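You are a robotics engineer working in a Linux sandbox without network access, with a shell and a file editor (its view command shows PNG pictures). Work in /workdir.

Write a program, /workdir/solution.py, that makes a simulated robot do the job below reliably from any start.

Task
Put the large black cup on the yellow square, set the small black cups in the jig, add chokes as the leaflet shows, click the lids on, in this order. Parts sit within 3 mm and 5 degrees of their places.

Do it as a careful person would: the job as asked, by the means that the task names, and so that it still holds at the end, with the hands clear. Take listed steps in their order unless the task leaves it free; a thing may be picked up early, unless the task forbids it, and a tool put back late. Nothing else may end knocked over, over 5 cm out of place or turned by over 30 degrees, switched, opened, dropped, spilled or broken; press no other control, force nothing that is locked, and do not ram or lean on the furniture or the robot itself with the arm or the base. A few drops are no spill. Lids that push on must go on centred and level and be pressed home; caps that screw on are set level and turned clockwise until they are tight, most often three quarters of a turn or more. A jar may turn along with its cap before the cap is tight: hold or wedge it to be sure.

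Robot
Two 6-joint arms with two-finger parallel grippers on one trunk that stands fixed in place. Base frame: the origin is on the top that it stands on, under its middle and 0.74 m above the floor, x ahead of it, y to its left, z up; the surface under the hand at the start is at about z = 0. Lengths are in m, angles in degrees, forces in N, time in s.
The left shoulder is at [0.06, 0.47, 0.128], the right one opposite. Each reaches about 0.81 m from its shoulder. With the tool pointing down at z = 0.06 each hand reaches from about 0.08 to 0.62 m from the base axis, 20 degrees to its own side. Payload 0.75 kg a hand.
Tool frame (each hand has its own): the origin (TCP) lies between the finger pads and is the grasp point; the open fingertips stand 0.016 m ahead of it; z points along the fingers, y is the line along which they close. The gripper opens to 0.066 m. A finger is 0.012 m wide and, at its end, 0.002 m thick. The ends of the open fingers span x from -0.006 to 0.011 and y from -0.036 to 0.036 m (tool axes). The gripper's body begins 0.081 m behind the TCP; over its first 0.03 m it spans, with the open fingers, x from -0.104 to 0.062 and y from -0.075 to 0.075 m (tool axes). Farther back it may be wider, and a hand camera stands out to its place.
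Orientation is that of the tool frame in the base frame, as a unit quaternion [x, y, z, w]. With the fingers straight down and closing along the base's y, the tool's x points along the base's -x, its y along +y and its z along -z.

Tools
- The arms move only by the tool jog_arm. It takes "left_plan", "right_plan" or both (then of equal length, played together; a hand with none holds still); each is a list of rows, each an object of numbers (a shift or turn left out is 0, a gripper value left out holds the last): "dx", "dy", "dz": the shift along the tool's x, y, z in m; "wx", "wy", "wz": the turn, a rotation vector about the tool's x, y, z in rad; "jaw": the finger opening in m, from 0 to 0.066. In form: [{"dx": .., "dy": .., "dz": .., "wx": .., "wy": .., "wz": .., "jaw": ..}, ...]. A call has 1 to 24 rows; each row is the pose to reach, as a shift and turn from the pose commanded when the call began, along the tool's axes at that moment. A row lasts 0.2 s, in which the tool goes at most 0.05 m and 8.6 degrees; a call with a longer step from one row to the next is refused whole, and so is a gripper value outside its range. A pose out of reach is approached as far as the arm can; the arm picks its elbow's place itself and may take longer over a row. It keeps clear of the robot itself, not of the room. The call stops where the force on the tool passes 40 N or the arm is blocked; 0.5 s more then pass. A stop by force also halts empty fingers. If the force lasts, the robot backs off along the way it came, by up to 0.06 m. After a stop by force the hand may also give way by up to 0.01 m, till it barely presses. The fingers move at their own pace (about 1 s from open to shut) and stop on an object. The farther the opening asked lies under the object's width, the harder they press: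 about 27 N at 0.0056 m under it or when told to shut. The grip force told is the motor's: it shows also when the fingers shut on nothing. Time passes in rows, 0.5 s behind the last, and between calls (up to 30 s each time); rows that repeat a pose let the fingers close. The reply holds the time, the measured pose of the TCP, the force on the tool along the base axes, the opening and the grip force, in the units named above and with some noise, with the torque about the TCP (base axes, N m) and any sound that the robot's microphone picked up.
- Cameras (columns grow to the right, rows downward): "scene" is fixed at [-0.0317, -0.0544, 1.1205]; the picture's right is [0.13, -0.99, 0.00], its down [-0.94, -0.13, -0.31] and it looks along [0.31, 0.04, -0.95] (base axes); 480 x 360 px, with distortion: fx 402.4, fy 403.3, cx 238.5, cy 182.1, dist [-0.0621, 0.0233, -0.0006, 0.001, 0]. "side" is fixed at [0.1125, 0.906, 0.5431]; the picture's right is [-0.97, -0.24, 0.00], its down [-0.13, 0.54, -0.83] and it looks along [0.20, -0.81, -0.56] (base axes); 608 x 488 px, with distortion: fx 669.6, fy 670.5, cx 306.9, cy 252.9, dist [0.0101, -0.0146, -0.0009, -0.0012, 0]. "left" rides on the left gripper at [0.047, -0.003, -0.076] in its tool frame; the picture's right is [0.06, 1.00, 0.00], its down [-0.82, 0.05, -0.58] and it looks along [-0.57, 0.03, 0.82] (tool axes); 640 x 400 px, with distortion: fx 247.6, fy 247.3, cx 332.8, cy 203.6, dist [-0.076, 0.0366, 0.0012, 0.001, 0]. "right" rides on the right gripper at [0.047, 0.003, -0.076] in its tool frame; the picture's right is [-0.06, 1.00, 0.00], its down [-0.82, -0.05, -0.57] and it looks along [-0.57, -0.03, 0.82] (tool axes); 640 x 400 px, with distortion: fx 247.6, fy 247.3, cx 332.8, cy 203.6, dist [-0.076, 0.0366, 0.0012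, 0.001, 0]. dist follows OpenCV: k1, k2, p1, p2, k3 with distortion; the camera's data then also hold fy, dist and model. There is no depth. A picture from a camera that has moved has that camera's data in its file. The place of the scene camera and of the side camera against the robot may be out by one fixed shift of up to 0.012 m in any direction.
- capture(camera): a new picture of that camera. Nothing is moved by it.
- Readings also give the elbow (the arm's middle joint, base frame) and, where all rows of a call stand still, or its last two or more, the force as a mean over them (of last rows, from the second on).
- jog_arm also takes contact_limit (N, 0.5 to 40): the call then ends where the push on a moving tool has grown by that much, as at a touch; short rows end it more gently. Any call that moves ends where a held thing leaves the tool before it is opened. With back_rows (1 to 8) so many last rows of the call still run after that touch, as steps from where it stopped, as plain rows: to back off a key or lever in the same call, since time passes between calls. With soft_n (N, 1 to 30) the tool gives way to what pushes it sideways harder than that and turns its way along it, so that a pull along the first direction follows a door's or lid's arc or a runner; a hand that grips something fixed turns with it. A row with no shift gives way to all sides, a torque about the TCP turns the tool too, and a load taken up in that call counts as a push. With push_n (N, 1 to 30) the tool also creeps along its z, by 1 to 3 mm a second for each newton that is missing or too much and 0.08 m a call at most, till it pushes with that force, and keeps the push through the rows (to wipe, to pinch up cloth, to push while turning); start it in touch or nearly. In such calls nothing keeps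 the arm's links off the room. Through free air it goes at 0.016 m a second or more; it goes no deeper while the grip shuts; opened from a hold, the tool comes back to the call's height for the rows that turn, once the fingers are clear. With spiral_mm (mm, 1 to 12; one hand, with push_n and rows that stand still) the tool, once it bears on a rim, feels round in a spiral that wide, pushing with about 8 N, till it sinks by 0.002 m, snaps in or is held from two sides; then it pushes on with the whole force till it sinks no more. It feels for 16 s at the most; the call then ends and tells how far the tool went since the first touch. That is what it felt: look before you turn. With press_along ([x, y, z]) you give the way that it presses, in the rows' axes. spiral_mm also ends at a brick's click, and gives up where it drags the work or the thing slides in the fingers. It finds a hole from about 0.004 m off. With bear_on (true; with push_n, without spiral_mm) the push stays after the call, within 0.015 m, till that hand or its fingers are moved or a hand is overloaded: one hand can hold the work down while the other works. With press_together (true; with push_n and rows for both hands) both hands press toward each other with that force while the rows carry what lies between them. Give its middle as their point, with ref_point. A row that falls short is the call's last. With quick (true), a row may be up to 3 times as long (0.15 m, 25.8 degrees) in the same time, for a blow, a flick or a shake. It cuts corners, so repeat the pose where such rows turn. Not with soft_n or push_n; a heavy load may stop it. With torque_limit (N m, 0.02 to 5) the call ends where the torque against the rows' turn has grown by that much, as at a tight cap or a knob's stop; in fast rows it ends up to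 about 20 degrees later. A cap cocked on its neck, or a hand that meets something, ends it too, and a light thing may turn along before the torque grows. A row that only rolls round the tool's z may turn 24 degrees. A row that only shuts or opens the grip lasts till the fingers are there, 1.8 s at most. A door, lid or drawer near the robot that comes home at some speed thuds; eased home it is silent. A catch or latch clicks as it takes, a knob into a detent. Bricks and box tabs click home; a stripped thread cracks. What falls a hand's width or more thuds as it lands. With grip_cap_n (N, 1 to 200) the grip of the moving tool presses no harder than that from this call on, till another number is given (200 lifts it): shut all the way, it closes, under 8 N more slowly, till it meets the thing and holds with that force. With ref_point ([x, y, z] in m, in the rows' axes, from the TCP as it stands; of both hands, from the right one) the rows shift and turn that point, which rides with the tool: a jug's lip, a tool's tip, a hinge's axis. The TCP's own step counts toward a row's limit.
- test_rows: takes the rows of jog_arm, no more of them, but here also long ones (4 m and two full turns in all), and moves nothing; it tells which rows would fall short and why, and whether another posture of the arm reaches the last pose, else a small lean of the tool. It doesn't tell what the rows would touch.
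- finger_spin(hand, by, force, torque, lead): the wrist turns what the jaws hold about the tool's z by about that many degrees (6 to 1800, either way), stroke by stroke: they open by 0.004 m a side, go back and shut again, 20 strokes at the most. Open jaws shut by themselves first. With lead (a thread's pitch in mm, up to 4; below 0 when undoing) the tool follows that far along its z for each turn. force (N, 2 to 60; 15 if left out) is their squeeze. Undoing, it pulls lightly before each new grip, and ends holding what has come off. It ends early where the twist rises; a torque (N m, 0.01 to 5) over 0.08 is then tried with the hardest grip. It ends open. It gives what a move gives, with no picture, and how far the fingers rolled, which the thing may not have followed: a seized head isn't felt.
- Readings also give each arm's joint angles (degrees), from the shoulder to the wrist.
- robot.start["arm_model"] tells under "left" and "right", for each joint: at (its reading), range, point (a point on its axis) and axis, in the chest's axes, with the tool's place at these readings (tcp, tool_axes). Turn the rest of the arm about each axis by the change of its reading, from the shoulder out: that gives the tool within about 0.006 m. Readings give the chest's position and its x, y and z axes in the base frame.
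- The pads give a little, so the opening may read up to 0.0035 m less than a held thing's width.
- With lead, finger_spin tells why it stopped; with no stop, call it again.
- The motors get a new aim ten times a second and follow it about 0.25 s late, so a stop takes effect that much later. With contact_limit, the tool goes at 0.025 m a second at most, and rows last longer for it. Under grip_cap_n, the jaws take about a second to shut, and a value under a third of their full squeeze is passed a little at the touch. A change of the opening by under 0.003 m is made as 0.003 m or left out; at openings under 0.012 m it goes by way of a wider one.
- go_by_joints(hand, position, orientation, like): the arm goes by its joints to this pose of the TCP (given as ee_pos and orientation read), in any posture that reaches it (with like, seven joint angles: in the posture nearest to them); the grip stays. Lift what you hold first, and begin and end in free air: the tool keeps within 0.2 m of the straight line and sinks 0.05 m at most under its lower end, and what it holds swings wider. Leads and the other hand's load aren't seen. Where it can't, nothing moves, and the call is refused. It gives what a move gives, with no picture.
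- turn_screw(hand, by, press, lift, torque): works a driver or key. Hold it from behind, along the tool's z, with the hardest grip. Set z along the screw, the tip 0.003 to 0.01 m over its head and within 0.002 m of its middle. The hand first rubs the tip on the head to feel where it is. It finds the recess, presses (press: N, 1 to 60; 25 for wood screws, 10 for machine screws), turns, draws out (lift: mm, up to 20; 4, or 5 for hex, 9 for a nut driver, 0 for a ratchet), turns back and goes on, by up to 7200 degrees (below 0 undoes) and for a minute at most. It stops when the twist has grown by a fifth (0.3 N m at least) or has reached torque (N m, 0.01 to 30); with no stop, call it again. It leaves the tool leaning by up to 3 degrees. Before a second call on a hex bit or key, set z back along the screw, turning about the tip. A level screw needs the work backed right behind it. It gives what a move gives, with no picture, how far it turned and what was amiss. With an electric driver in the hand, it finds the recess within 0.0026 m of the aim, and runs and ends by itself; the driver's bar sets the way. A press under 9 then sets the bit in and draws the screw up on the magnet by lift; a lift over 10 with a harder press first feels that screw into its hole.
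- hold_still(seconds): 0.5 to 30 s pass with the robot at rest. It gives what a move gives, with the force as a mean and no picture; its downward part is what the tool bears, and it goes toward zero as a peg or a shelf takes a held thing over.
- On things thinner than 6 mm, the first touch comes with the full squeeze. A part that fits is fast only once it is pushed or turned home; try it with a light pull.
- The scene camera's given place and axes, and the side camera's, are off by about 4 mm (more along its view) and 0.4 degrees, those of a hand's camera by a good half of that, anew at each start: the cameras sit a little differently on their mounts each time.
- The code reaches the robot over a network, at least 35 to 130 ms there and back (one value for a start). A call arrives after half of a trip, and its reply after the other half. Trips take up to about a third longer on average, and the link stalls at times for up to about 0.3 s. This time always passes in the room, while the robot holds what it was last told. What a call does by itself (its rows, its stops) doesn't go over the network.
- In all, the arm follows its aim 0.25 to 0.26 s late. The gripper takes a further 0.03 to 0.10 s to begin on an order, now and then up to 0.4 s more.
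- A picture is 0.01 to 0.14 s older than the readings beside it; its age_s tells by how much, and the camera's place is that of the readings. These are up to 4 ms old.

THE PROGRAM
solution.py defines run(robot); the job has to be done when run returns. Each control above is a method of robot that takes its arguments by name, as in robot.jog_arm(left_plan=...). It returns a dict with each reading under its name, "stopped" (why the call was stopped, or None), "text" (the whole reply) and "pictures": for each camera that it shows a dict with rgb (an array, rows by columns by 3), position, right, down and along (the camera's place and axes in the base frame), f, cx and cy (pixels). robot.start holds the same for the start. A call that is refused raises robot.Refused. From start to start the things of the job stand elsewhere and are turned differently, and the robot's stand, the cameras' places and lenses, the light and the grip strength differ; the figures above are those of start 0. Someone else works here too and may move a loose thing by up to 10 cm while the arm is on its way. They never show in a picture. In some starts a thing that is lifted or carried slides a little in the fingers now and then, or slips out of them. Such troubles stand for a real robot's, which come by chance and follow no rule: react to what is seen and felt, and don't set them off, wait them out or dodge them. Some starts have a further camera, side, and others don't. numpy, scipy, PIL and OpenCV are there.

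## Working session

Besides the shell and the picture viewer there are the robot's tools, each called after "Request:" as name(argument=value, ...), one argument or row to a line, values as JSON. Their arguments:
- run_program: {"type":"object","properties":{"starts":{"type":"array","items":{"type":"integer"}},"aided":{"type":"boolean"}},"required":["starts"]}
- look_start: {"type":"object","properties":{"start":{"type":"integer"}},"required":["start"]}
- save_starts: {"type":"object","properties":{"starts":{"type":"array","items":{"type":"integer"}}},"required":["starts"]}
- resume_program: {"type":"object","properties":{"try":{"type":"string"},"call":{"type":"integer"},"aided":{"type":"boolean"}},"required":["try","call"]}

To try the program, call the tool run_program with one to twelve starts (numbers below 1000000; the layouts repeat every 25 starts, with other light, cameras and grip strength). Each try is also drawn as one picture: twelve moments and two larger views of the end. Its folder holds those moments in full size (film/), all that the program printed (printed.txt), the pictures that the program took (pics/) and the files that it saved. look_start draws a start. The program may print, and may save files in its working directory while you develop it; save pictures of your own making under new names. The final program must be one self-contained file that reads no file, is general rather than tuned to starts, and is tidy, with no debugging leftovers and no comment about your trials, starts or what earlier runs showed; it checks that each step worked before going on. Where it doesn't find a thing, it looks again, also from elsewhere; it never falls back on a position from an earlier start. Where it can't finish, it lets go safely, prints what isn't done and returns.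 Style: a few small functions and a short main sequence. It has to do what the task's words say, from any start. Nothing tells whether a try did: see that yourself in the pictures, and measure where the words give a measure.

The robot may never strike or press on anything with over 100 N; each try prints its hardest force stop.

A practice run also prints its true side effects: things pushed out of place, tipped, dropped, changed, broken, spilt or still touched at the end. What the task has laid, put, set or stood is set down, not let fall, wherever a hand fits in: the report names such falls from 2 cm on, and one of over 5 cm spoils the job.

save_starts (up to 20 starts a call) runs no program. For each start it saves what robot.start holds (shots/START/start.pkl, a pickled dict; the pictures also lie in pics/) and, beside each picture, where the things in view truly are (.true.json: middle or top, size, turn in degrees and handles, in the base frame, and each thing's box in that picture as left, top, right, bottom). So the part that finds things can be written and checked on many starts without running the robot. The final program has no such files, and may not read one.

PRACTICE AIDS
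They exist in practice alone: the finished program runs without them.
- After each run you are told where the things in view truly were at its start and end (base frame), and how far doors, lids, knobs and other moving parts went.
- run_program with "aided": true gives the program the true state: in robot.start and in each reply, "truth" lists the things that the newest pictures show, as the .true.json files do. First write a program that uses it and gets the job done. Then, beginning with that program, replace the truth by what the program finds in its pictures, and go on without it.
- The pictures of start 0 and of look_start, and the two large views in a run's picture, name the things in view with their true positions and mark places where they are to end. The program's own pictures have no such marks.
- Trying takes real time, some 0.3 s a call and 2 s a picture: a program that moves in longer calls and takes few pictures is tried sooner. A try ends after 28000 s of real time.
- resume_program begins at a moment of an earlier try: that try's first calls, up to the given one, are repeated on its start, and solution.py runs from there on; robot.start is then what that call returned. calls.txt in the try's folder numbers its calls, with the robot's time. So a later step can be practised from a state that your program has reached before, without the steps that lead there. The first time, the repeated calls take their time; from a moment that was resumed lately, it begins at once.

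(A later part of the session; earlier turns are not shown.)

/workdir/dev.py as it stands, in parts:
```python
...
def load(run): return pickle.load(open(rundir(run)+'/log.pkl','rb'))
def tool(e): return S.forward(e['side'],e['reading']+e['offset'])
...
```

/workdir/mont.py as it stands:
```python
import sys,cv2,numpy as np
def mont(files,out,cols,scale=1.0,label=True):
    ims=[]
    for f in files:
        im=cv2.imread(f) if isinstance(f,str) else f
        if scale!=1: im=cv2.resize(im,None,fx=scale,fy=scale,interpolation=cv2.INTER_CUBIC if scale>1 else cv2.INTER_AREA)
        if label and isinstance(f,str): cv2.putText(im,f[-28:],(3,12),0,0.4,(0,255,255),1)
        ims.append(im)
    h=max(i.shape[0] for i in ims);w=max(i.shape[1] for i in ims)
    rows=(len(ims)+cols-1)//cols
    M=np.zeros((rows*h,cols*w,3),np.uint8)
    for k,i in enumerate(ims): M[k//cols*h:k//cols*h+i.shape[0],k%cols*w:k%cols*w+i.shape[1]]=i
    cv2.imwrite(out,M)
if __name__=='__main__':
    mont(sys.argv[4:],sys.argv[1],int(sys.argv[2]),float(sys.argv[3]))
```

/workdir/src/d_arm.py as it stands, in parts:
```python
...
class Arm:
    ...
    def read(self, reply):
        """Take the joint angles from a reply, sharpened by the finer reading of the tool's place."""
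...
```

```bash
cd /workdir; cat > t37.py <<'EOF'
from dev import *
import collections
D=collections.defaultdict(list)
def kind(n): return 'choke' if 'choke' in n else {'large black cup':'large cup','small black cup':'small cup','cream lid':'lid'}.get(n)
for d in sorted(sum((glob.glob(f'runs/{a}_*') for a in sys.argv[1:]),[])):
    L=load(d);seq=[];ev=[];n=0
    for i,e in enumerate(L):
        if e['kind']!='look': continue
        f=(e.get('fits') or [[None]])[0]
        if f[0]=='locate' : seq=[];new=True
        if f[0] in('first','grip') and e.get('truth'):
            if new: n+=1;new=False
            T=tool(e);c=[t['centre'] for t in e['truth'] if kind(t['name'])==f[1]]
            if not c: continue
            c=min(c,key=lambda c:np.linalg.norm(c-T[:3,3]));z=(c[2]-T[2,3])*1e3
            if np.linalg.norm(c-T[:3,3])>.12: continue
            if seq and f[1]!='lid' or seq and len(seq)<3:
                D[f[1]].append(z-seq[-1])
                if z-seq[-1]<-2.8: ev.append(f"{f[1]}#{n}.{len(seq)} {z-seq[-1]:.1f}")
            seq.append(z)
    N=open(d+'/notes.txt').read()
    print(d[5:],ev,'OUT'*('left the tool' in N),'moved'*N.count('not where'))
for k,v in D.items(): print(k,len(v),np.percentile(v,[0,1,5,50,95,100]).round(1))
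EOF
python t37.py 016 021 023 024 025
```

```text
016_start3 []  
016_start4 []  
016_start9 []  
021_start11 ['lid#13.1 -4.9']  movedmoved
021_start12 []  
021_start14 []  
021_start15 ['small cup#9.8 -5.4', 'small cup#12.1 -3.5']  moved
021_start16 []  
021_start17 []  
021_start7 ['small cup#2.1 -6.5']  
021_start8 []  
023_start12 []  
023_start18 ['small cup#7.1 -9.3']  moved
023_start19 []  
023_start20 ['small cup#9.1 -4.6']  moved
023_start21 []  
023_start22 []  moved
023_start23 []  
023_start24 []  
024_start20 ['small cup#5.1 -6.0'] OUT 
024_start22 []  
024_start25 []  
024_start26 []  moved
024_start27 []  
024_start28 []  moved
024_start29 ['small cup#5.1 -5.6']  
024_start30 ['choke#10.1 -4.9']  
025_start20 ['lid#10.1 -3.5', 'lid#11.1 -9.1']  movedmoved
025_start22 []  
025_start31 ['choke#13.1 -4.4'] OUT moved
025_start32 []  
025_start33 []  moved
025_start34 []  
025_start35 [] OUT moved
025_start36 []  moved
025_start37 []  moved
025_start38 []  
large cup 103 [-1.4 -1.2 -1.  -0.1  1.   1.7]
small cup 448 [-9.3 -5.  -1.  -0.   1.1  2.9]
choke 412 [-4.9 -1.8 -0.9  0.1  1.3  3.6]
lid 262 [-9.1 -2.8 -1.7 -0.2  0.8  2.1]
```

```bash
cd /workdir; python - <<'EOF'
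import glob,re,numpy as np
def nums(l,k=1): return [float(x) for x in re.findall(r'\[([^\]]*)\]',l)[k].split()]
for d in sorted(glob.glob('runs/025_*')):
    N=open(d+'/notes.txt').read().split('\n');shape=None
    for k,l in enumerate(N):
        if 'MOVE' in l: shape='choke' if 'choke' in l else None;mv=l;k0=k
        if ' down ' in l and shape:
            st=[(float(m.split('step')[1].split()[0]),*nums(m)) for m in N[k0:k] if 'step' in m]
            if st[-1][3]-st[-1][0]>2.5:
                print(d,re.sub(' +',' ',mv)[:120]);print('  ',' | '.join(f"{h:.0f}: {x:.1f} {y:.1f} {z:.1f}" for h,x,y,z in st));print('  ',re.sub(' +',' ',N[k-1]),l)
EOF
```

```text
runs/025_start20 [310] MOVE yellow choke yellow left cost 1.0 tilt 15 [-20. -5. 139. 9. 32. -26.] [-70. 46. 60. -0. 59. 0.]
   19: 0.1 0.3 18.6 | 16: 1.1 -2.5 18.2 | 16: 0.1 1.2 15.3 | 16: 0.5 -0.4 15.8 | 16: 0.5 -0.5 15.7 | 13: -0.5 0.2 12.6 | 11: -0.1 -0.4 11.4 | 8: 0.3 -1.4 9.8 | 6: 0.9 -1.0 8.5 | 4: 0.5 -1.5 7.2 | 2: 0.5 -2.1 5.8
   [341] grip yellow choke [255.1 -56.7 37.1] 0.87 kept 0.84 [-0.8 0.1 0.5] [0.1 3.1] | vs truth [ 4. 0.5 -0.9] tilt 1 [341]   down [ 2.1 -0.3  5.8] [-0.2 -0.7]
runs/025_start31 [407] MOVE green choke green left cost 3.2 tilt 22 [-50. -11. 145. -29. 33. 67.] [-73. 60. 35. -0. 62. -0.]
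   19: 0.7 -3.1 21.1 | 16: -0.5 -0.2 17.5 | 13: -0.1 -0.9 16.6 | 10: 0.1 -1.0 12.9 | 8: 0.2 -2.1 13.5 | 6: 0.0 -1.1 8.5 | 3: 0.1 -1.6 6.9 | 1: -0.2 -0.4 2.4 | -2: -0.1 -0.4 0.8
   [437] grip green choke [ 247.1 -144.6 32.5] 0.40 kept 0.38 [0. 1.1 0.7] [ 1.6 -0.1] | vs truth [-3.9 -0.6 -0.5] tilt 1 [437]   down [-0.2 -0.3  0.8] [-0.1  0.2]
runs/025_start38 [288] MOVE yellow choke yellow left cost 0.4 tilt 8 [-30. 19. 110. 0. 43. -0.] [-69. 51. 50. 0. 71. 0.]
   19: -0.4 0.8 19.7 | 16: -0.2 0.1 16.1 | 13: 0.4 -1.8 15.4 | 11: -0.7 0.9 11.3 | 9: 0.2 -1.1 11.0 | 6: 0.3 -1.4 9.9 | 4: 0.4 -1.8 7.2 | 2: 0.5 -1.7 5.9 | -0: 0.7 -1.9 5.0
   [314] grip yellow choke [256.8 -54.7 36.5] 0.92 kept 0.84 [-1.2 0.5 1.2] [2.3 4. ] | vs truth [ 5.8 1.5 -0.5] tilt 1 [314]   down [ 1.7 -1.   5. ] [-0.7 -0.9]
```

```bash
cd /workdir; ls; wc -l src/*.py solution.py; cat build.sh; cat src/a_geom.py src/b_view.py
```

```text
build.sh
cal.pkl
camlib.py
dev.py
ds.py
e1.py
e10.py
e11.py
e2.py
e3.py
e3run.py
e4run.py
e5run.py
e6.py
e7.py
e8.py
e9.py
ed.py
ev.sh
lib0.py
mont.py
pics
probe.py
probe2.py
runs
shots
show.py
solution.py
src
src0
src1
src2
src3
start0
stats.py
t1.py
t10.py
t11.py
t12.py
t13.py
t14.py
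t15.py
t16.py
t17.py
t18.py
t19.py
t2.py
t20.py
t21.py
t22.py
t23.py
t24.py
t25.py
t26.py
t27.py
t28.py
t29.py
t3.py
t30.py
t31.py
t32.py
t33.py
t34.py
t35.py
t36.py
t37.py
t4.py
t5.py
t6.py
t7.py
t8.py
tr.py
v
vis0.py
   107 src/a_geom.py
   145 src/b_view.py
   197 src/c_things.py
   221 src/d_arm.py
    99 src/e_plan.py
   183 src/f_cell.py
   354 src/g_steps.py
    30 src/z_debug.py
  1336 solution.py
  2672 total
#!/bin/sh
cat src/[a-y]_*.py src/z_debug.py > solution.py
"""Pot four chokes: the large cup goes on its square, then cups, chokes and lids go into the jig.

The arms are soft and read a few degrees wrong, so each is first calibrated on the jig, and every
grasp and every insertion is measured with the camera of the hand that does it.
"""
from dataclasses import dataclass
from itertools import product

import cv2
import numpy as np
from scipy.ndimage import map_coordinates
from scipy.optimize import least_squares
from scipy.spatial.transform import Rotation

RAD = np.pi / 180


class Trouble(Exception):
    """A step did not work; the caller may look again and retry."""


# ---------------------------------------------------------------- geometry

SHOULDER = {"left": np.array([0.06, 0.47, 0.128]), "right": np.array([0.06, -0.47, 0.128])}
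UPPER_ARM, FOREARM, HAND = 0.30585, 0.3, 0.1998
TIP_CORNERS = np.array([(-0.002, 0, 0.016), (0.01, 0, 0.016)])      # of the fingertips, in the tool frame
TIPS = TIP_CORNERS.mean(0)


def frame(rot=np.eye(3), at=(0, 0, 0)):
    pose = np.eye(4)
    pose[:3, :3], pose[:3, 3] = rot, at
    return pose


def shift(x=0.0, y=0.0, z=0.0):
    return frame(at=(x, y, z))


def turn(axis, angle):
    pose, (i, j) = np.eye(4), {"x": (1, 2), "y": (2, 0), "z": (0, 1)}[axis]
    pose[i, i] = pose[j, j] = np.cos(angle)
    pose[j, i], pose[i, j] = np.sin(angle), -np.sin(angle)
    return pose


def inv(pose):
    return frame(pose[:3, :3].T, -pose[:3, :3].T @ pose[:3, 3])


def apply(pose, points):
    return np.asarray(points) @ pose[:3, :3].T + pose[:3, 3]


def twist(six):
    """The pose of a shift and a rotation vector."""
    return frame(cv2.Rodrigues(np.array(six[3:], float))[0], six[:3])


def untwist(pose):
    return np.r_[pose[:3, 3], Rotation.from_matrix(pose[:3, :3]).as_rotvec()]


def apart(one, other):
    """Level distance between two poses."""
    return np.linalg.norm(one[:2, 3] - other[:2, 3])


def circle(radius, z, count=48):
    angle = np.arange(count) * 2 * np.pi / count
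    return np.c_[radius * np.cos(angle), radius * np.sin(angle), np.full(count, z)]


def grid(xs, ys, zs=(0.0,)):
    return np.stack(np.meshgrid(xs, ys, zs), -1).reshape(-1, 3)


def links(side, q):
    """Frames at the elbow, the wrist and the tool for six joint angles."""
    elbow = frame(at=SHOULDER[side]) @ turn("z", q[0]) @ turn("y", q[1]) @ shift(z=UPPER_ARM) @ turn("y", q[2])
    wrist = elbow @ shift(z=FOREARM) @ turn("z", q[3]) @ turn("y", q[4])
    return elbow, wrist, wrist @ turn("z", q[5]) @ shift(z=HAND)


def forward(side, q):
    return links(side, q)[2]


def joints(side, pose, least_bend=0.0):
    """Joint angles for a tool pose, elbow up; where it is out of reach, the nearest to it."""
    wrist = pose[:3, 3] - HAND * pose[:3, 2] - SHOULDER[side]
    far = np.linalg.norm(wrist)
    bend = np.arccos(np.clip((far**2 - UPPER_ARM**2 - FOREARM**2) / (2 * UPPER_ARM * FOREARM), -1, np.cos(least_bend)))
    lean = np.arccos(wrist[2] / far) - np.arctan2(FOREARM * np.sin(bend), UPPER_ARM + FOREARM * np.cos(bend))
    waist = np.arctan2(wrist[1], wrist[0])
    m = (turn("z", waist) @ turn("y", lean + bend))[:3, :3].T @ pose[:3, :3]
    return np.array([waist, lean, bend, np.arctan2(m[1, 2], m[0, 2]), np.arccos(np.clip(m[2, 2], -1, 1)),
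                     np.arctan2(m[2, 1], -m[2, 0])])


def facing(yaw, tilt=0.0):
    """Fingers down, camera looking toward yaw, the tips tilted that way about the closing axis."""
    return turn("z", yaw) @ turn("y", np.pi - tilt)


def bearing(side, pose):
    return np.arctan2(pose[1, 3] - SHOULDER[side][1], pose[0, 3] - SHOULDER[side][0])


# ---------------------------------------------------------------- pictures

TABLE = grid(np.arange(-0.04, 0.7, 0.005), np.arange(-0.74, 0.74, 0.005))
HUES = {"red": 5, "yellow": 43, "green": 110, "blue": 245}


def camera_pose(picture):
    axes = np.array([picture["right"], picture["down"], picture["along"]]).T
    return frame(Rotation.from_matrix(axes).as_matrix(), picture["position"])


def sample(image, pixels):
    """The image's values at pixels; NaN outside it."""
    return map_coordinates(image, [pixels[..., 1], pixels[..., 0]], order=1, cval=np.nan)


def ramp(values, low, high):
    return np.clip((values - low) / (high - low), 0, 1)


class View:
    """A picture with its lens and its pose, scaled so that the table is a neutral grey of 1."""

    def __init__(self, picture, pose, hidden=()):
        self.picture = picture  #D
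        self.pose, self.rgb = pose, picture["rgb"].astype(np.float32)
        self.focal = np.array([picture["f"], picture.get("fy", picture["f"])])
        self.middle = np.array([picture["cx"], picture["cy"]])
        self.dist = np.array(picture.get("dist", np.zeros(5)), float)
        for outline in hidden:
            cv2.fillConvexPoly(self.rgb, cv2.convexHull(self.pixels(outline).astype(np.int32)), (np.nan,) * 3)
        self.rgb /= self.table_colour()
        self.grey, self.chroma = self.rgb.mean(2), np.ptp(self.rgb, axis=2)

    def table_colour(self):
        """The usual plain colour in those parts of the picture that should show the table."""
        pixels = np.unique(self.pixels(TABLE[::3]) // 16, axis=0) * 16
        colours = np.stack([sample(self.rgb[..., k], pixels) for k in range(3)], -1)
        colours = colours[np.isfinite(colours[:, 0])] if np.isfinite(colours).sum() > 30 else self.rgb[:100].reshape(-1, 3)
        grey = colours.mean(1)
        plain = (np.ptp(colours, axis=1) < 0.35 * grey) & (grey > 0.6 * np.median(grey))
        return np.median(colours[plain] if plain.any() else colours, 0) + 1

    def pixels(self, points):
        """Where points of the base frame show in the picture."""
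        local = (np.asarray(points) - self.pose[:3, 3]) @ self.pose[:3, :3]
        x, y = np.moveaxis(np.clip(local[..., :2] / np.maximum(local[..., 2:], 1e-3), -3, 3), -1, 0)
        k1, k2, p1, p2, k3 = self.dist
        r2 = x * x + y * y
        grow = 1 + r2 * (k1 + r2 * (k2 + r2 * k3))
        return self.middle + self.focal * np.stack([x * grow + 2 * p1 * x * y + p2 * (r2 + 2 * x * x),
                                                    y * grow + 2 * p2 * x * y + p1 * (r2 + 2 * y * y)], -1)

    def colours(self, points):
        pixels = self.pixels(points)
        return np.stack([sample(self.rgb[..., k], pixels) for k in range(3)], -1)

    def colour_name(self, points):
        """The nearest of the four colours to the mean colour at these points."""
        mean = np.nansum(self.colours(points), 0).astype(np.float32)
        hue = cv2.cvtColor(mean[None, None], cv2.COLOR_RGB2HSV)[0, 0, 0]
        return min(HUES, key=lambda name: abs((hue - HUES[name] + 180) % 360 - 180))

    def tint(self, colour):
        r, g, b = np.moveaxis(self.rgb, 2, 0)
        if colour == "yellow":
            return np.minimum(r, g) - b
        main, one, other = {"red": (r, g, b), "green": (g, r, b), "blue": (b, r, g)}[colour]
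        return main - np.maximum(one, other)

    def paint(self, kind):
        """From 0 to 1, how much each pixel looks black, pitch black, white, cream, vivid or yellow."""
        vivid = self.chroma / (self.grey + 0.15)
        if kind == "black":
            return ramp(self.grey, 0.62, 0.35) * ramp(self.chroma, 0.2, 0.1)
        if kind == "pitch":
            return ramp(self.grey, 0.42, 0.25) * ramp(self.chroma, 0.2, 0.1)
        if kind == "white":
            return ramp(self.grey, 1.15, 1.45) * ramp(vivid, 0.5, 0.3)
        if kind == "cream":
            return ramp(self.tint("yellow") / (self.grey + 0.15), 0.05, 0.13) * ramp(vivid, 0.65, 0.45) * ramp(self.grey, 0.5, 0.8)
        if kind == "vivid":
            cool = np.maximum(self.rgb[..., 1] - self.rgb[..., 0], self.rgb[..., 2] - self.rgb[..., 1]) / (self.grey + 0.15)
            return np.maximum(ramp(vivid, 0.35, 0.55), ramp(vivid, 0.13, 0.25) * ramp(cool, 0.0, 0.08))
        return ramp(self.tint("yellow") / (self.grey + 0.15), 0.3, 0.6)

    def match(self, image, inside, outside, places, shown=0.8):
        """At each place, how well the image covers a pattern's inside points and spares its outside ones.

        Each outside point comes with alternatives; a share of the pattern, at least shown, must be in view.
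        """
        def mean(values):
            seen = np.isfinite(values)
            return np.where(seen.mean(1) > shown, np.nansum(values, 1) / np.maximum(seen.sum(1), 1), np.nan)
        score = mean(sample(image, self.pixels(places[:, None] + inside)))
        likely = score > 0.3
        score[likely] -= 1.6 * mean(sample(image, self.pixels(places[likely, None, None] + outside)).min(2))
        return np.nan_to_num(score)

    def best_match(self, image, inside, outside, places, yaws):
        """The best score of a pattern over places and turns, and its pose there."""
        scores = np.array([self.match(image, apply(turn("z", yaw), inside), apply(turn("z", yaw), outside)[:, None], places, 0.6)
                           for yaw in yaws])
        yaw, place = np.unravel_index(scores.argmax(), scores.shape)
        return scores.max(), frame(at=places[place]) @ turn("z", yaws[yaw])

    def edges(self, image, pose, points, along, outward, reach, least):
        """Near each point of a model's edge, where the image falls most toward the outward side.

        Gives the points at which it falls by at least so much, the pixels found for them and the edge's normals.
        """
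        pixels = self.pixels(apply(pose, points))
        tangent = self.pixels(apply(pose, points + 1e-4 * along)) - pixels
        normals = tangent[:, ::-1] * (1, -1) / (np.linalg.norm(tangent, axis=1, keepdims=True) + 1e-12)
        normals *= np.sign(((self.pixels(apply(pose, points + 1e-4 * outward)) - pixels) * normals).sum(1))[:, None]
        steps = np.arange(-reach - 2, reach + 2.01, 0.5)
        profile = sample(image, pixels[:, None] + steps[:, None] * normals[:, None])
        fall = np.nan_to_num(profile[:, :-4] - profile[:, 4:])
        best = np.argmax(fall[:, 1:-1], 1) + 1
        before, peak, after = (fall[np.arange(len(fall)), best + k] for k in (-1, 0, 1))
        off = steps[best + 2] + np.clip(0.25 * (before - after) / np.minimum(before - 2 * peak + after, -1e-6), -0.5, 0.5)
        ok = (peak > least) & (peak >= before) & (peak >= after)
        return points[ok], (pixels + off[:, None] * normals)[ok], normals[ok]

    def fit(self, guess, measure, doubt, reaches, slack=1.0):
        """Move a model until its edges lie on the picture's.

        measure(pose, reach) gives a list of edges; each row of doubt is a shift and turn by which the guess may be off.
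        Gives the pose and the edges that agree with it within slack pixels.
        """
        move = np.zeros(6)
        for reach in reaches:
            points, found, normals = map(np.concatenate, zip(*measure(guess @ twist(move @ doubt), reach)))

            def misses(trial):
                return ((self.pixels(apply(guess @ twist(trial @ doubt), points)) - found) * normals).sum(1) / slack
            for _ in range(4):
                miss = misses(move)
                slope = np.array([misses(move + 1e-3 * unit) - miss for unit in np.eye(6)]).T / 1e-3
                weight = 1 / (1 + (miss / (0.15 + 0.15 * reach))**2)
                move -= np.linalg.solve(slope.T * weight @ slope + np.eye(6), slope.T * weight @ miss + move)
        good = abs(misses(move)) < 1
        return guess @ twist(move @ doubt), (points[good], found[good], normals[good])
```

```bash
cd /workdir; cat src/c_things.py src/d_arm.py
```

```text
# ---------------------------------------------------------------- the things of the job

# Doubts about a part's pose, as rows of shifts and turns.
ON_TABLE = np.diag((0.006, 0.006, 0.0015, 0.005, 0.005, 0))
GRIPPED = np.diag((0.003, 0.003, 0.0005, 0.005, 0.005, 0))
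IN_NEST = np.diag((0.002, 0.002, 0.004, 0.03, 0.03, 0))


def in_hand(grip):
    """A held part may slide between the pads and pivot about the line along which they close."""
    x, y, z, pads = inv(grip)[:3].T
    return np.array([np.r_[0.002 * x, 0, 0, 0], np.r_[0.003 * z, 0, 0, 0], 4 * RAD * np.r_[np.cross(pads, y), y],
                     np.r_[0.0005 * y, 0, 0, 0], 0.5 * RAD * np.r_[np.cross(pads, x), x], np.zeros(6)])


@dataclass(frozen=True)
class Shape:
    """A kind of round part, with its origin in the middle of its foot."""
    name: str
    radius: float
    height: float
    face: float         # height of the face that shows from above
    paint: str
    rings: tuple        # round edges: radius, height, facing up (1) or down (-1) or seen all round (0), outward sign
    tips: float         # height of the fingertips in a grip
    span: float         # opening in a grip
    wide: float         # opening on the way down
    aside: float = 0.0  # distance of the grip from the axis
    sure: float = 0.5   # the share of its outline that confirms it

    def top(self):
        """Points on the face that shows from above."""
        return np.vstack([circle(0.6 * self.radius, self.face, 7), circle(0.82 * self.radius, self.face, 11)])

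    def spots(self, view, places, least=0.6, shown=0.8):
        """Poses at which such a part seems to stand, the clearest first."""
        outside = np.stack([circle(self.radius + 0.007, z, 16) for z in (0, self.face)], 1)
        scores = view.match(view.paint(self.paint), self.top(), outside, places, shown)
        found = []
        while len(scores) and scores.max() > least:
            near = np.linalg.norm(places - places[scores.argmax()], axis=1) < 1.6 * self.radius
            found.append(frame(at=places[near & (scores > scores.max() - 0.04)].mean(0)))
            scores[near] = 0
        return found

    def contrast(self, view, guess):
        """An image that falls from the part to its surroundings."""
        if self.paint == "cream":
            own = np.ma.median(np.ma.masked_invalid(view.colours(apply(guess, self.top()))), 0).filled(1.5)
            ratio = np.log((view.rgb + 0.15) / (own + 0.15))
            return -np.tanh(np.hypot(0.5 * ratio.mean(2), 4.3 * ratio.std(2)))      # shade counts less than hue
        return view.chroma if self.paint == "vivid" else -np.sqrt(view.grey + 0.02)

    def outline(self, view, pose):
        """The points of the round edges that show in the view, with the outward direction at each."""
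        eye, radial, rows = apply(inv(pose), view.pose[:3, 3]), circle(1, 0, 64), []
        for radius, z, cap, sign in self.rings:
            points = circle(radius, z, 64)
            shown = np.isfinite(sample(view.grey, view.pixels(apply(pose, points))))
            rows.append(np.c_[points, sign * radial][shown & (cap * (eye[2] - z) * ((eye - points) * radial).sum(1) <= 0)])
        return np.hsplit(np.vstack(rows), 2)

    def fit(self, view, guess, doubt):
        """The part's pose in this view, and the share of its outline that agrees with it."""
        image, least = self.contrast(view, guess), 0.05
        pixel = np.linalg.norm(apply(guess, (0, 0, self.face)) - view.pose[:3, 3]) / view.focal[0]
        across = np.linspace(-1, 1, 13)
        for scale in (1.5, 0.5):
            trials = scale * grid(across, across, across[::2])
            moves = (trials @ doubt[:3])[:, None]
            points, outward = self.outline(view, guess)
            moved = points + moves[..., :3] + np.cross(moves[..., 3:], points)
            step = outward * max(pixel, scale * abs(doubt[0]).max() / 10)
            inner, outer = (sample(image, view.pixels(apply(guess, moved + sign * step))) for sign in (-1, 1))
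            votes = np.nan_to_num(np.clip((inner - outer) / (3 * least), 0, 1)).sum(1)
            guess = guess @ twist(moves[np.argmax(votes - 2 * (trials**2).sum(1)), 0])

        def measure(pose, reach):
            points, outward = self.outline(view, pose)
            return [view.edges(image, pose, points, np.cross((0, 0, 1), outward), outward, reach, least)]
        pose, edges = view.fit(guess, measure, doubt, (3, 2, 2), 1.5 if self.paint == "vivid" else 1.0)
        self.__dict__["edges"] = edges  #D
        return pose, len(edges[0]) / max(len(self.outline(view, pose)[0]), 24)


LARGE_CUP = Shape("large cup", 0.065, 0.125, 0.125, "pitch", ((0.0615, 0.125, 0, 1), (0.064, 0.125, 0, 1)),
                  0.105, 0.005, 0.03, 0.0628, 0.38)
CUP = Shape("small cup", 0.026, 0.036, 0.036, "black", ((0.026, 0.036, 0, 1), (0.0238, 0.036, -1, 1)), 0.021, 0.0503, 0.066)
CHOKE = Shape("choke", 0.0215, 0.022, 0.021, "vivid", ((0.0201, 0.0205, 1, 1), (0.0201, 0.0015, -1, 1)), 0.015, 0.042, 0.066)
LID = Shape("lid", 0.026, 0.023, 0.009, "cream", ((0.026, 0.009, 1, 1), (0.026, 0.006, -1, 1), (0.0057, 0.023, 0, -1)),
            0.0125, 0.0175, 0.045)


@dataclass(eq=False)
class Part:
    shape: Shape
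    pose: np.ndarray
    colour: str = ""

    def __str__(self):
        return f"{self.colour} {self.shape.name}".strip()


PLATE_TOP, PLATE_HALF, NEST_PITCH = 0.0085, 0.1, 0.09
BAND_RADIUS, NEST_RADIUS, NEST_HEIGHT = 0.041, 0.0326, 0.0113


class Jig:
    """The jig's pose, with its origin on the plate, and its nests by colour."""

    def __init__(self, pose, nests):
        self.pose, self.nests = pose, nests

    @classmethod
    def find(cls, view):
        """The jig, where the view shows four bands of four colours; else None."""
        middles = grid((-NEST_PITCH / 2, NEST_PITCH / 2), (-NEST_PITCH / 2, NEST_PITCH / 2))
        band = circle(BAND_RADIUS - 0.004, 0, 12)
        image = cv2.dilate(view.paint("vivid"), np.ones((3, 3)))
        score, pose = view.best_match(image, np.vstack(middles[:, None] + band), np.vstack(middles[:, None] + 0.5 * band),
                                      TABLE[np.linalg.norm(TABLE[:, :2] - (0.3, 0), axis=1) < 0.3] + (0, 0, PLATE_TOP),
                                      np.arange(-40, 41, 10) * RAD)
        nests = {view.colour_name(apply(pose, middle + band)): middle for middle in middles}
        note("jig", score, mm(pose[:3, 3]), list(nests))  #D
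        return cls(pose, nests) if score > 0.5 and len(nests) == 4 else None

    def nest(self, colour, pose=None):
        return (self.pose if pose is None else pose) @ frame(at=self.nests[colour])

    def fit(self, view, doubt, reaches):
        """The jig's pose as this view shows it, from the edges of the coloured bands."""
        tints = {colour: view.tint(colour) for colour in self.nests}
        radial = circle(1, 0, 64)

        def measure(pose, reach):
            eye, edges = apply(inv(pose), view.pose[:3, 3]), []
            for colour, middle in self.nests.items():
                for radius, sign in ((BAND_RADIUS, 1), (NEST_RADIUS, -1))[:1 + (reach < 4)]:
                    over = radius * radial + (eye - middle - radius * radial) * NEST_HEIGHT / eye[2]
                    rays = radial[np.linalg.norm(over[:, :2], axis=1) > NEST_RADIUS + 0.002 + 0.001 * sign]
                    edge = view.edges(tints[colour], pose, middle + radius * rays, np.cross((0, 0, 1), rays), sign * rays,
                                      reach, 0.1)
                    lit = sample(view.grey, edge[1] + 3 * edge[2]) > 0.55
                    edges.append([column[lit] for column in edge])
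            return edges
        return view.fit(self.pose, measure, np.diag(doubt), reaches)

    def slide(self, view, most):
        """Turn a view's pose so that the bands fall roughly where its picture has them."""
        slides = np.mgrid[-most:most + 1:2, -most:most + 1:2].reshape(2, -1).T
        score = 0
        for colour in self.nests:
            band = view.pixels(apply(self.nest(colour), circle(BAND_RADIUS - 0.003, 0, 24)))
            tint = cv2.GaussianBlur(np.clip(np.nan_to_num(view.tint(colour)), 0, 0.4), (0, 0), most / 30)
            score = score + np.nan_to_num(sample(tint, band + slides[:, None])).sum(1)
        middle = view.pixels(self.pose[:3, 3]) - view.middle
        rays = [np.r_[pixel / view.focal, 1] for pixel in (middle, middle + slides[np.argmax(score)])]
        view.pose = view.pose @ frame(Rotation.align_vectors(rays[:1], rays[1:])[0].as_matrix())


SQUARE_HALF = 0.094


def square_sides(half, count):
    """Points round a square, and the directions along and out of its sides there."""
    side = np.c_[np.full(count, half), np.linspace(-0.85, 0.85, count) * half, np.zeros(count)]
    turns = [turn("z", k * np.pi / 2) for k in range(4)]
    return [np.vstack([apply(t, row) for t in turns]) for row in (side, np.tile((0, 1, 0), (count, 1)), np.tile((1, 0, 0), (count, 1)))]


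def spot_square(view):
    return view.best_match(view.paint("yellow"), square_sides(SQUARE_HALF - 0.015, 5)[0], square_sides(SQUARE_HALF + 0.01, 5)[0],
                           TABLE[::3], np.arange(-40, 41, 10) * RAD)


def fit_square(view, guess, doubt, reaches):
    image = view.tint("yellow")
    return view.fit(guess, lambda pose, reach: [view.edges(image, pose, *square_sides(SQUARE_HALF, 30), reach, 0.35)],
                    np.diag(doubt), reaches)


LEAFLET_HALF, LEAFLET_DEPTH, LEAFLET_HEIGHT = 0.21, 0.193, 0.265


def leaflet_face(across, up):
    """Points on the leaflet, from the middle of its lower edge; it leans back along x."""
    return grid(up, across)[:, [0, 1, 0]] * (LEAFLET_DEPTH, LEAFLET_HALF, LEAFLET_HEIGHT)


def spot_leaflet(view):
    ends = grid((0.0, 0.02), (-LEAFLET_HALF - 0.02, LEAFLET_HALF + 0.02))
    return view.best_match(cv2.dilate(view.paint("white"), np.ones((3, 3))),
                           leaflet_face(np.linspace(-0.95, 0.95, 9), (0.03, 0.4, 0.75)),
                           np.vstack([grid((-0.012,), np.linspace(-0.19, 0.19, 9)), ends]),
                           TABLE[TABLE[:, 0] > 0.35][::3], np.arange(-20, 21, 4) * RAD)


# ---------------------------------------------------------------- arms

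CAMERA_PLACE = {"left": (0.047, -0.0028, -0.0757), "right": (0.047, 0.0028, -0.0757)}
JOINT_SIGNS = {"left": (-1, 1, 1, -1, 1, -1), "right": (1, 1, 1, 1, 1, 1)}
JOINT_ZEROS = (0, 11.21, -11.21, 0, -0.04, 0)           # the upper arm is cranked
STIFFNESS = np.array([43, 265, 227, 10, 37, 10])        # of the joints, in N m per rad
FINE = np.array([0.02, 1, 0.005, 1, 1, 0.1])            # their share in fine moves; the waist and the elbow stick and jump
FINGER = np.array([(0.014, -0.001, 0.018), (-0.002, -0.001, 0.018), (0.014, 0.003, 0.018), (-0.02, -0.001, -0.06),
                   (0.019, 0.026, -0.03), (0.019, 0.06, -0.04), (-0.02, 0.06, -0.06)])


def gravity(q):
    """How hard gravity turns each joint, on a scale where 1 is the arm stretched out level."""
    pitch = q[1] + q[2]
    hand = np.sin(pitch + q[4] * np.cos(q[3]))
    outer = 0.8 * np.sin(pitch) + 0.2 * hand
    return np.array([0, 0.55 * np.sin(q[1]) + 0.45 * outer, outer, 0, hand, 0])


class Arm:
    """One arm. It learns its joints' sag and friction, and leads its aim by that much."""

    def __init__(self, robot, side):
        self.robot, self.side = robot, side
        self.offset = np.zeros(6)                       # true joint angle less its reading
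        self.lead = RAD * np.array([[0, 0, 0, 0, 0, 0],                       # constant,
                                    [0, -1.4, -0.7, 0, -0.2, 0],              # times gravity,
                                    [0.28, 0.55, 0.44, 0.2, 0.15, 0.3]]).T    # times direction
        self.doubt = np.tile(np.diag([0.1, 0.4, 0.12])**2 * RAD**2, (6, 1, 1))
        self.way = np.zeros(6)                          # the direction in which each joint last turned
        self.held, self.grip = None, None               # the part in the fingers, and its pose in the tool frame
        self.heard = ""
        self.upset = True                               # whether it has to get clear and find its aim anew
        self.tried = []                                 # postures in which it has gripped for the present step
        self.read(robot.start)
        self.aim = self.reading                         # commanded joint angles
        turned = inv(self.pose) @ camera_pose(robot.start["pictures"][side])
        self.mount = self.given_mount = frame(turned[:3, :3], CAMERA_PLACE[side])

    def read(self, reply):
        """Take the joint angles from a reply, sharpened by the finer reading of the tool's place."""
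        self.reply = reply  #D
        self.angles = list(reply[self.side + "_joint angles"])
        q = RAD * (np.delete(self.angles, 2) * JOINT_SIGNS[self.side] + JOINT_ZEROS)
        slope = self.slope(q, np.zeros(3))
        miss = reply[self.side + "_ee_pos"] - forward(self.side, q)[:3, 3]
        self.reading = q + slope.T @ np.linalg.solve(slope @ slope.T + 0.02 * np.eye(3), miss)
        self.width = reply[self.side + "_width"]
        self.heard += str(reply.get("heard") or "")

    @property
    def q(self):
        return self.reading + self.offset

    @property
    def pose(self):
        return forward(self.side, self.q)

    def holds(self):
        """Whether the opening is that of a grip on the part that should be held."""
        return abs(self.width - self.held.shape.span) < min(0.004, 0.75 * self.held.shape.span)

    def slope(self, q, point):
        """How a point of the tool frame moves with each joint."""
        places = np.array([apply(forward(self.side, q + 1e-4 * unit), point) for unit in np.r_[np.zeros((1, 6)), np.eye(6)]])
        return (places[1:] - places[0]).T / 1e-4

    def reach(self, q, point, place):
        """Joint angles near q that bring a point of the tool frame to a place, by the joints that move finely."""
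        for _ in range(2):
            slope = self.slope(q, point)
            q = q + FINE * (slope.T @ np.linalg.solve(slope * FINE @ slope.T, place - apply(forward(self.side, q), point)))
        return q

    def led(self, q, way):
        """The aim that brings the joints to q when they arrive turning this way."""
        return q - self.offset + (self.lead * np.c_[np.ones(6), gravity(q), way]).sum(1)

    def fix_aim(self):
        """Rows count from the commanded pose, so make that pose known by an absolute move on the spot."""
        aim = self.led(self.q, np.zeros(6))
        pose = forward(self.side, aim)
        self.read(self.robot.go_by_joints(hand=self.side, position=pose[:3, 3].tolist(), like=self.angles,
                                          orientation=Rotation.from_matrix(pose[:3, :3]).as_quat().tolist()))
        self.aim, self.way = aim, np.zeros(6)

    def rows(self, path, step, angle):
        """How many rows each leg of a path of joint angles takes, at such a step and turn a row."""
        poses = [forward(self.side, q) for q in path]
        moves = np.array([untwist(inv(one) @ other) for one, other in zip(poses, poses[1:])]).reshape(-1, 2, 3)
        return (np.linalg.norm(moves, axis=2) / (step, angle)).max(1)

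    def send(self, aims, jaw=None):
        """Play joint aims as rows, dividing steps that are too long; a call that stops or falls short raises Trouble."""
        ends = [self.aim, *aims]
        aims = [aim for one, other, rows in zip(ends, ends[1:], self.rows(ends, 0.04, 7.5 * RAD))
                for aim in np.linspace(one, other, 2 + int(rows))[1:]]
        for first in range(0, len(aims), 24):
            back = inv(forward(self.side, self.aim))
            rows = [dict(zip(("dx", "dy", "dz", "wx", "wy", "wz"), untwist(back @ forward(self.side, aim)).tolist()),
                         **({} if jaw is None else {"jaw": jaw})) for aim in aims[first:first + 24]]
            reply = self.robot.jog_arm(**{self.side + "_plan": rows})
            self.read(reply)
            self.aim = aims[first:first + 24][-1]
            record("jog", self)  #D
            if reply["stopped"] or "out of reach" in reply["text"]:
                note("SHORT", reply["stopped"], [f"{k}: {v}" for k, v in reply.items() if "out of reach" in k])  #D
                self.aim = self.led(self.q, self.way)
                raise Trouble(f"the {self.side} arm stopped short: {reply['stopped'] or 'out of reach'}")

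    def follow(self, path, jaw=None, learn=True):
        """Go through joint angles, one set a row."""
        last, aims = self.q, [self.aim]
        for q in path:
            moving = abs(q - last) > 0.07 * RAD
            self.way = np.where(moving, np.sign(q - last), self.way)
            last = np.where(moving, q, last)
            aims.append(np.where(moving, self.led(q, self.way), aims[-1]))
        self.send(aims[1:] + aims[-1:], jaw)
        if learn:
            terms = np.c_[np.ones(6), gravity(last), self.way]
            for j in np.flatnonzero(aims[-1] != aims[0]):
                self.doubt[j] += np.diag([0.05, 0, 0.02])**2 * RAD**2
                spread = self.doubt[j] @ terms[j]
                gain = spread / (terms[j] @ spread + (0.12 * RAD)**2)
                self.lead[j] += gain * np.clip(last[j] - self.q[j], -RAD, RAD)
                self.doubt[j] -= np.outer(gain, spread)

    def run(self, path, step=0.03, jaw=None):
        """Follow a finely given path of joint angles, easing in and out, by at most step a row."""
        rows = np.r_[0, np.cumsum(self.rows(path, step, 5.5 * RAD) + 1e-6)]
        count = int(np.ceil(1.57 * rows[-1]))
        marks = rows[-1] * (0.5 - 0.5 * np.cos(np.pi * np.arange(1, count + 1) / count))
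        self.follow(np.array([np.interp(marks, rows, angles) for angles in np.transpose(path)]).T, jaw)

    def glide(self, goal, step=0.015, jaw=None):
        """Go straight to a tool pose nearby."""
        start = self.pose
        move = untwist(inv(start) @ goal)
        self.run([joints(self.side, start @ twist(move * part), 15 * RAD) for part in np.linspace(0, 1, 12)], step, jaw)

    def settle(self, place):
        """Bring the fingertips to a place close by, in fine moves; gives how far off they stay."""
        for _ in range(3):
            if np.linalg.norm(apply(self.pose, TIPS) - place) > 0.0015:
                self.follow([self.reach(self.q, TIPS, place)])
        return np.linalg.norm(apply(self.pose, TIPS) - place)

    def lower(self, place, entry, beyond, near=np.inf):
        """Line the held part's foot up just over the entry height, then sink it past its place until something bears it.

        While it is not yet near its place, the push may grow to a few newtons more.
        """
        def step(height):
            self.follow([self.reach(self.q, self.grip[:3, 3], place + (0, 0, height))], learn=height > entry)
            note("    step", mm(height), mm((self.pose @ self.grip)[:3, 3] - place))  #D
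            return (self.pose @ self.grip)[:3, 3] - place - (0, 0, height)
        self.ease()
        step(entry + 0.006)
        for _ in range(4):
            if np.linalg.norm(step(entry + 0.003)[:2]) < 0.0006:
                break
        for height in np.linspace(entry, -beyond, 2 + int((entry + beyond) / 0.0025)):
            lag = step(height)[2]
            if lag > (0.0045 if height + lag < near else 0.01):
                break

    def press(self, q, force):
        """From the joint angles q, bear straight down on what is under the fingertips."""
        give = -force * self.slope(q, TIPS)[2] / STIFFNESS
        self.way = np.sign(give) * (abs(give) > 0.2 * RAD)
        goal = self.led(q, self.way) + give
        self.send(list(np.linspace(self.aim, goal, 4)[[1, 2, 3, 3]]))

    def ease(self):
        """Stay, but stop pushing."""
        self.way = np.zeros(6)
        self.send(list(np.linspace(self.aim, self.led(self.q, self.way), 5)[1:]))

    def set_jaw(self, jaw):
        self.send([self.aim] * 3, jaw)

    def outlines(self):
        """Boxes round the foot, the upper arm, the forearm and the hand."""
        elbow, wrist, tool = links(self.side, self.q)
        cube = 0.035 * grid((-1, 1), (-1, 1), (-1, 1))
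        ends = [SHOULDER[self.side] + cube, elbow[:3, 3] + 1.5 * cube, wrist[:3, 3] + cube]
        hand = np.vstack([grid((-0.03, 0.05), (-0.08, 0.08), (-0.12, -0.06)), grid((-0.12,), (-0.035, 0.035), (-0.16, -0.08)),
                          grid((0,), (-0.04, 0.04), (0.02,))])
        foot = np.vstack([circle(0.105, -0.125, 8), circle(0.06, 0, 8), grid((-0.2,), (-0.07, 0.07), (-0.125, -0.06))])
        return [SHOULDER[self.side] + foot, np.vstack(ends[:2]), np.vstack(ends[1:]), np.vstack([ends[2], apply(tool, hand)])]

    def look(self):
        reply = self.robot.capture(camera=self.side)
        picture = reply["pictures"][self.side]
        fingers = [apply(self.pose, (FINGER + (0, self.width / 2, 0)) * (1, sign, 1)) for sign in (1, -1)]
        view = View(picture, self.pose @ self.mount, fingers)
        record("look", self, view, truth=reply.get("truth"))  #D
        return view


def calibrate(arms, jig, sightings):
    """Fit joint offsets, camera mounts and the jig's pose to the band edges in the hands' pictures."""
    doubt = np.r_[[0.02, 0.02, 0.0005, 5 * RAD],
                  np.tile(np.r_[RAD * np.array([0.7, 0.7, 0.7, 2, 2, 3]), [0.002] * 3, [0.3 * RAD] * 3], 2)]
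    rough = jig.pose

    def misses(scaled):
        x = scaled * doubt
        jig.pose = rough @ shift(*x[:3]) @ turn("z", x[3])
        for arm, own in zip(arms, x[4:].reshape(2, 12)):
            arm.offset, arm.mount = own[:6], arm.given_mount @ twist(own[6:])
        out = [scaled]
        for arm, reading, view, (points, found, normals) in sightings:
            view.pose = forward(arm.side, reading + arm.offset) @ arm.mount
            out.append(0.3 * ((view.pixels(apply(jig.pose, points)) - found) * normals).sum(1))
        return np.concatenate(out)
    left = misses(least_squares(misses, np.zeros(len(doubt)), loss="soft_l1").x)[len(doubt):] / 0.3
    return np.median(abs(left))
```

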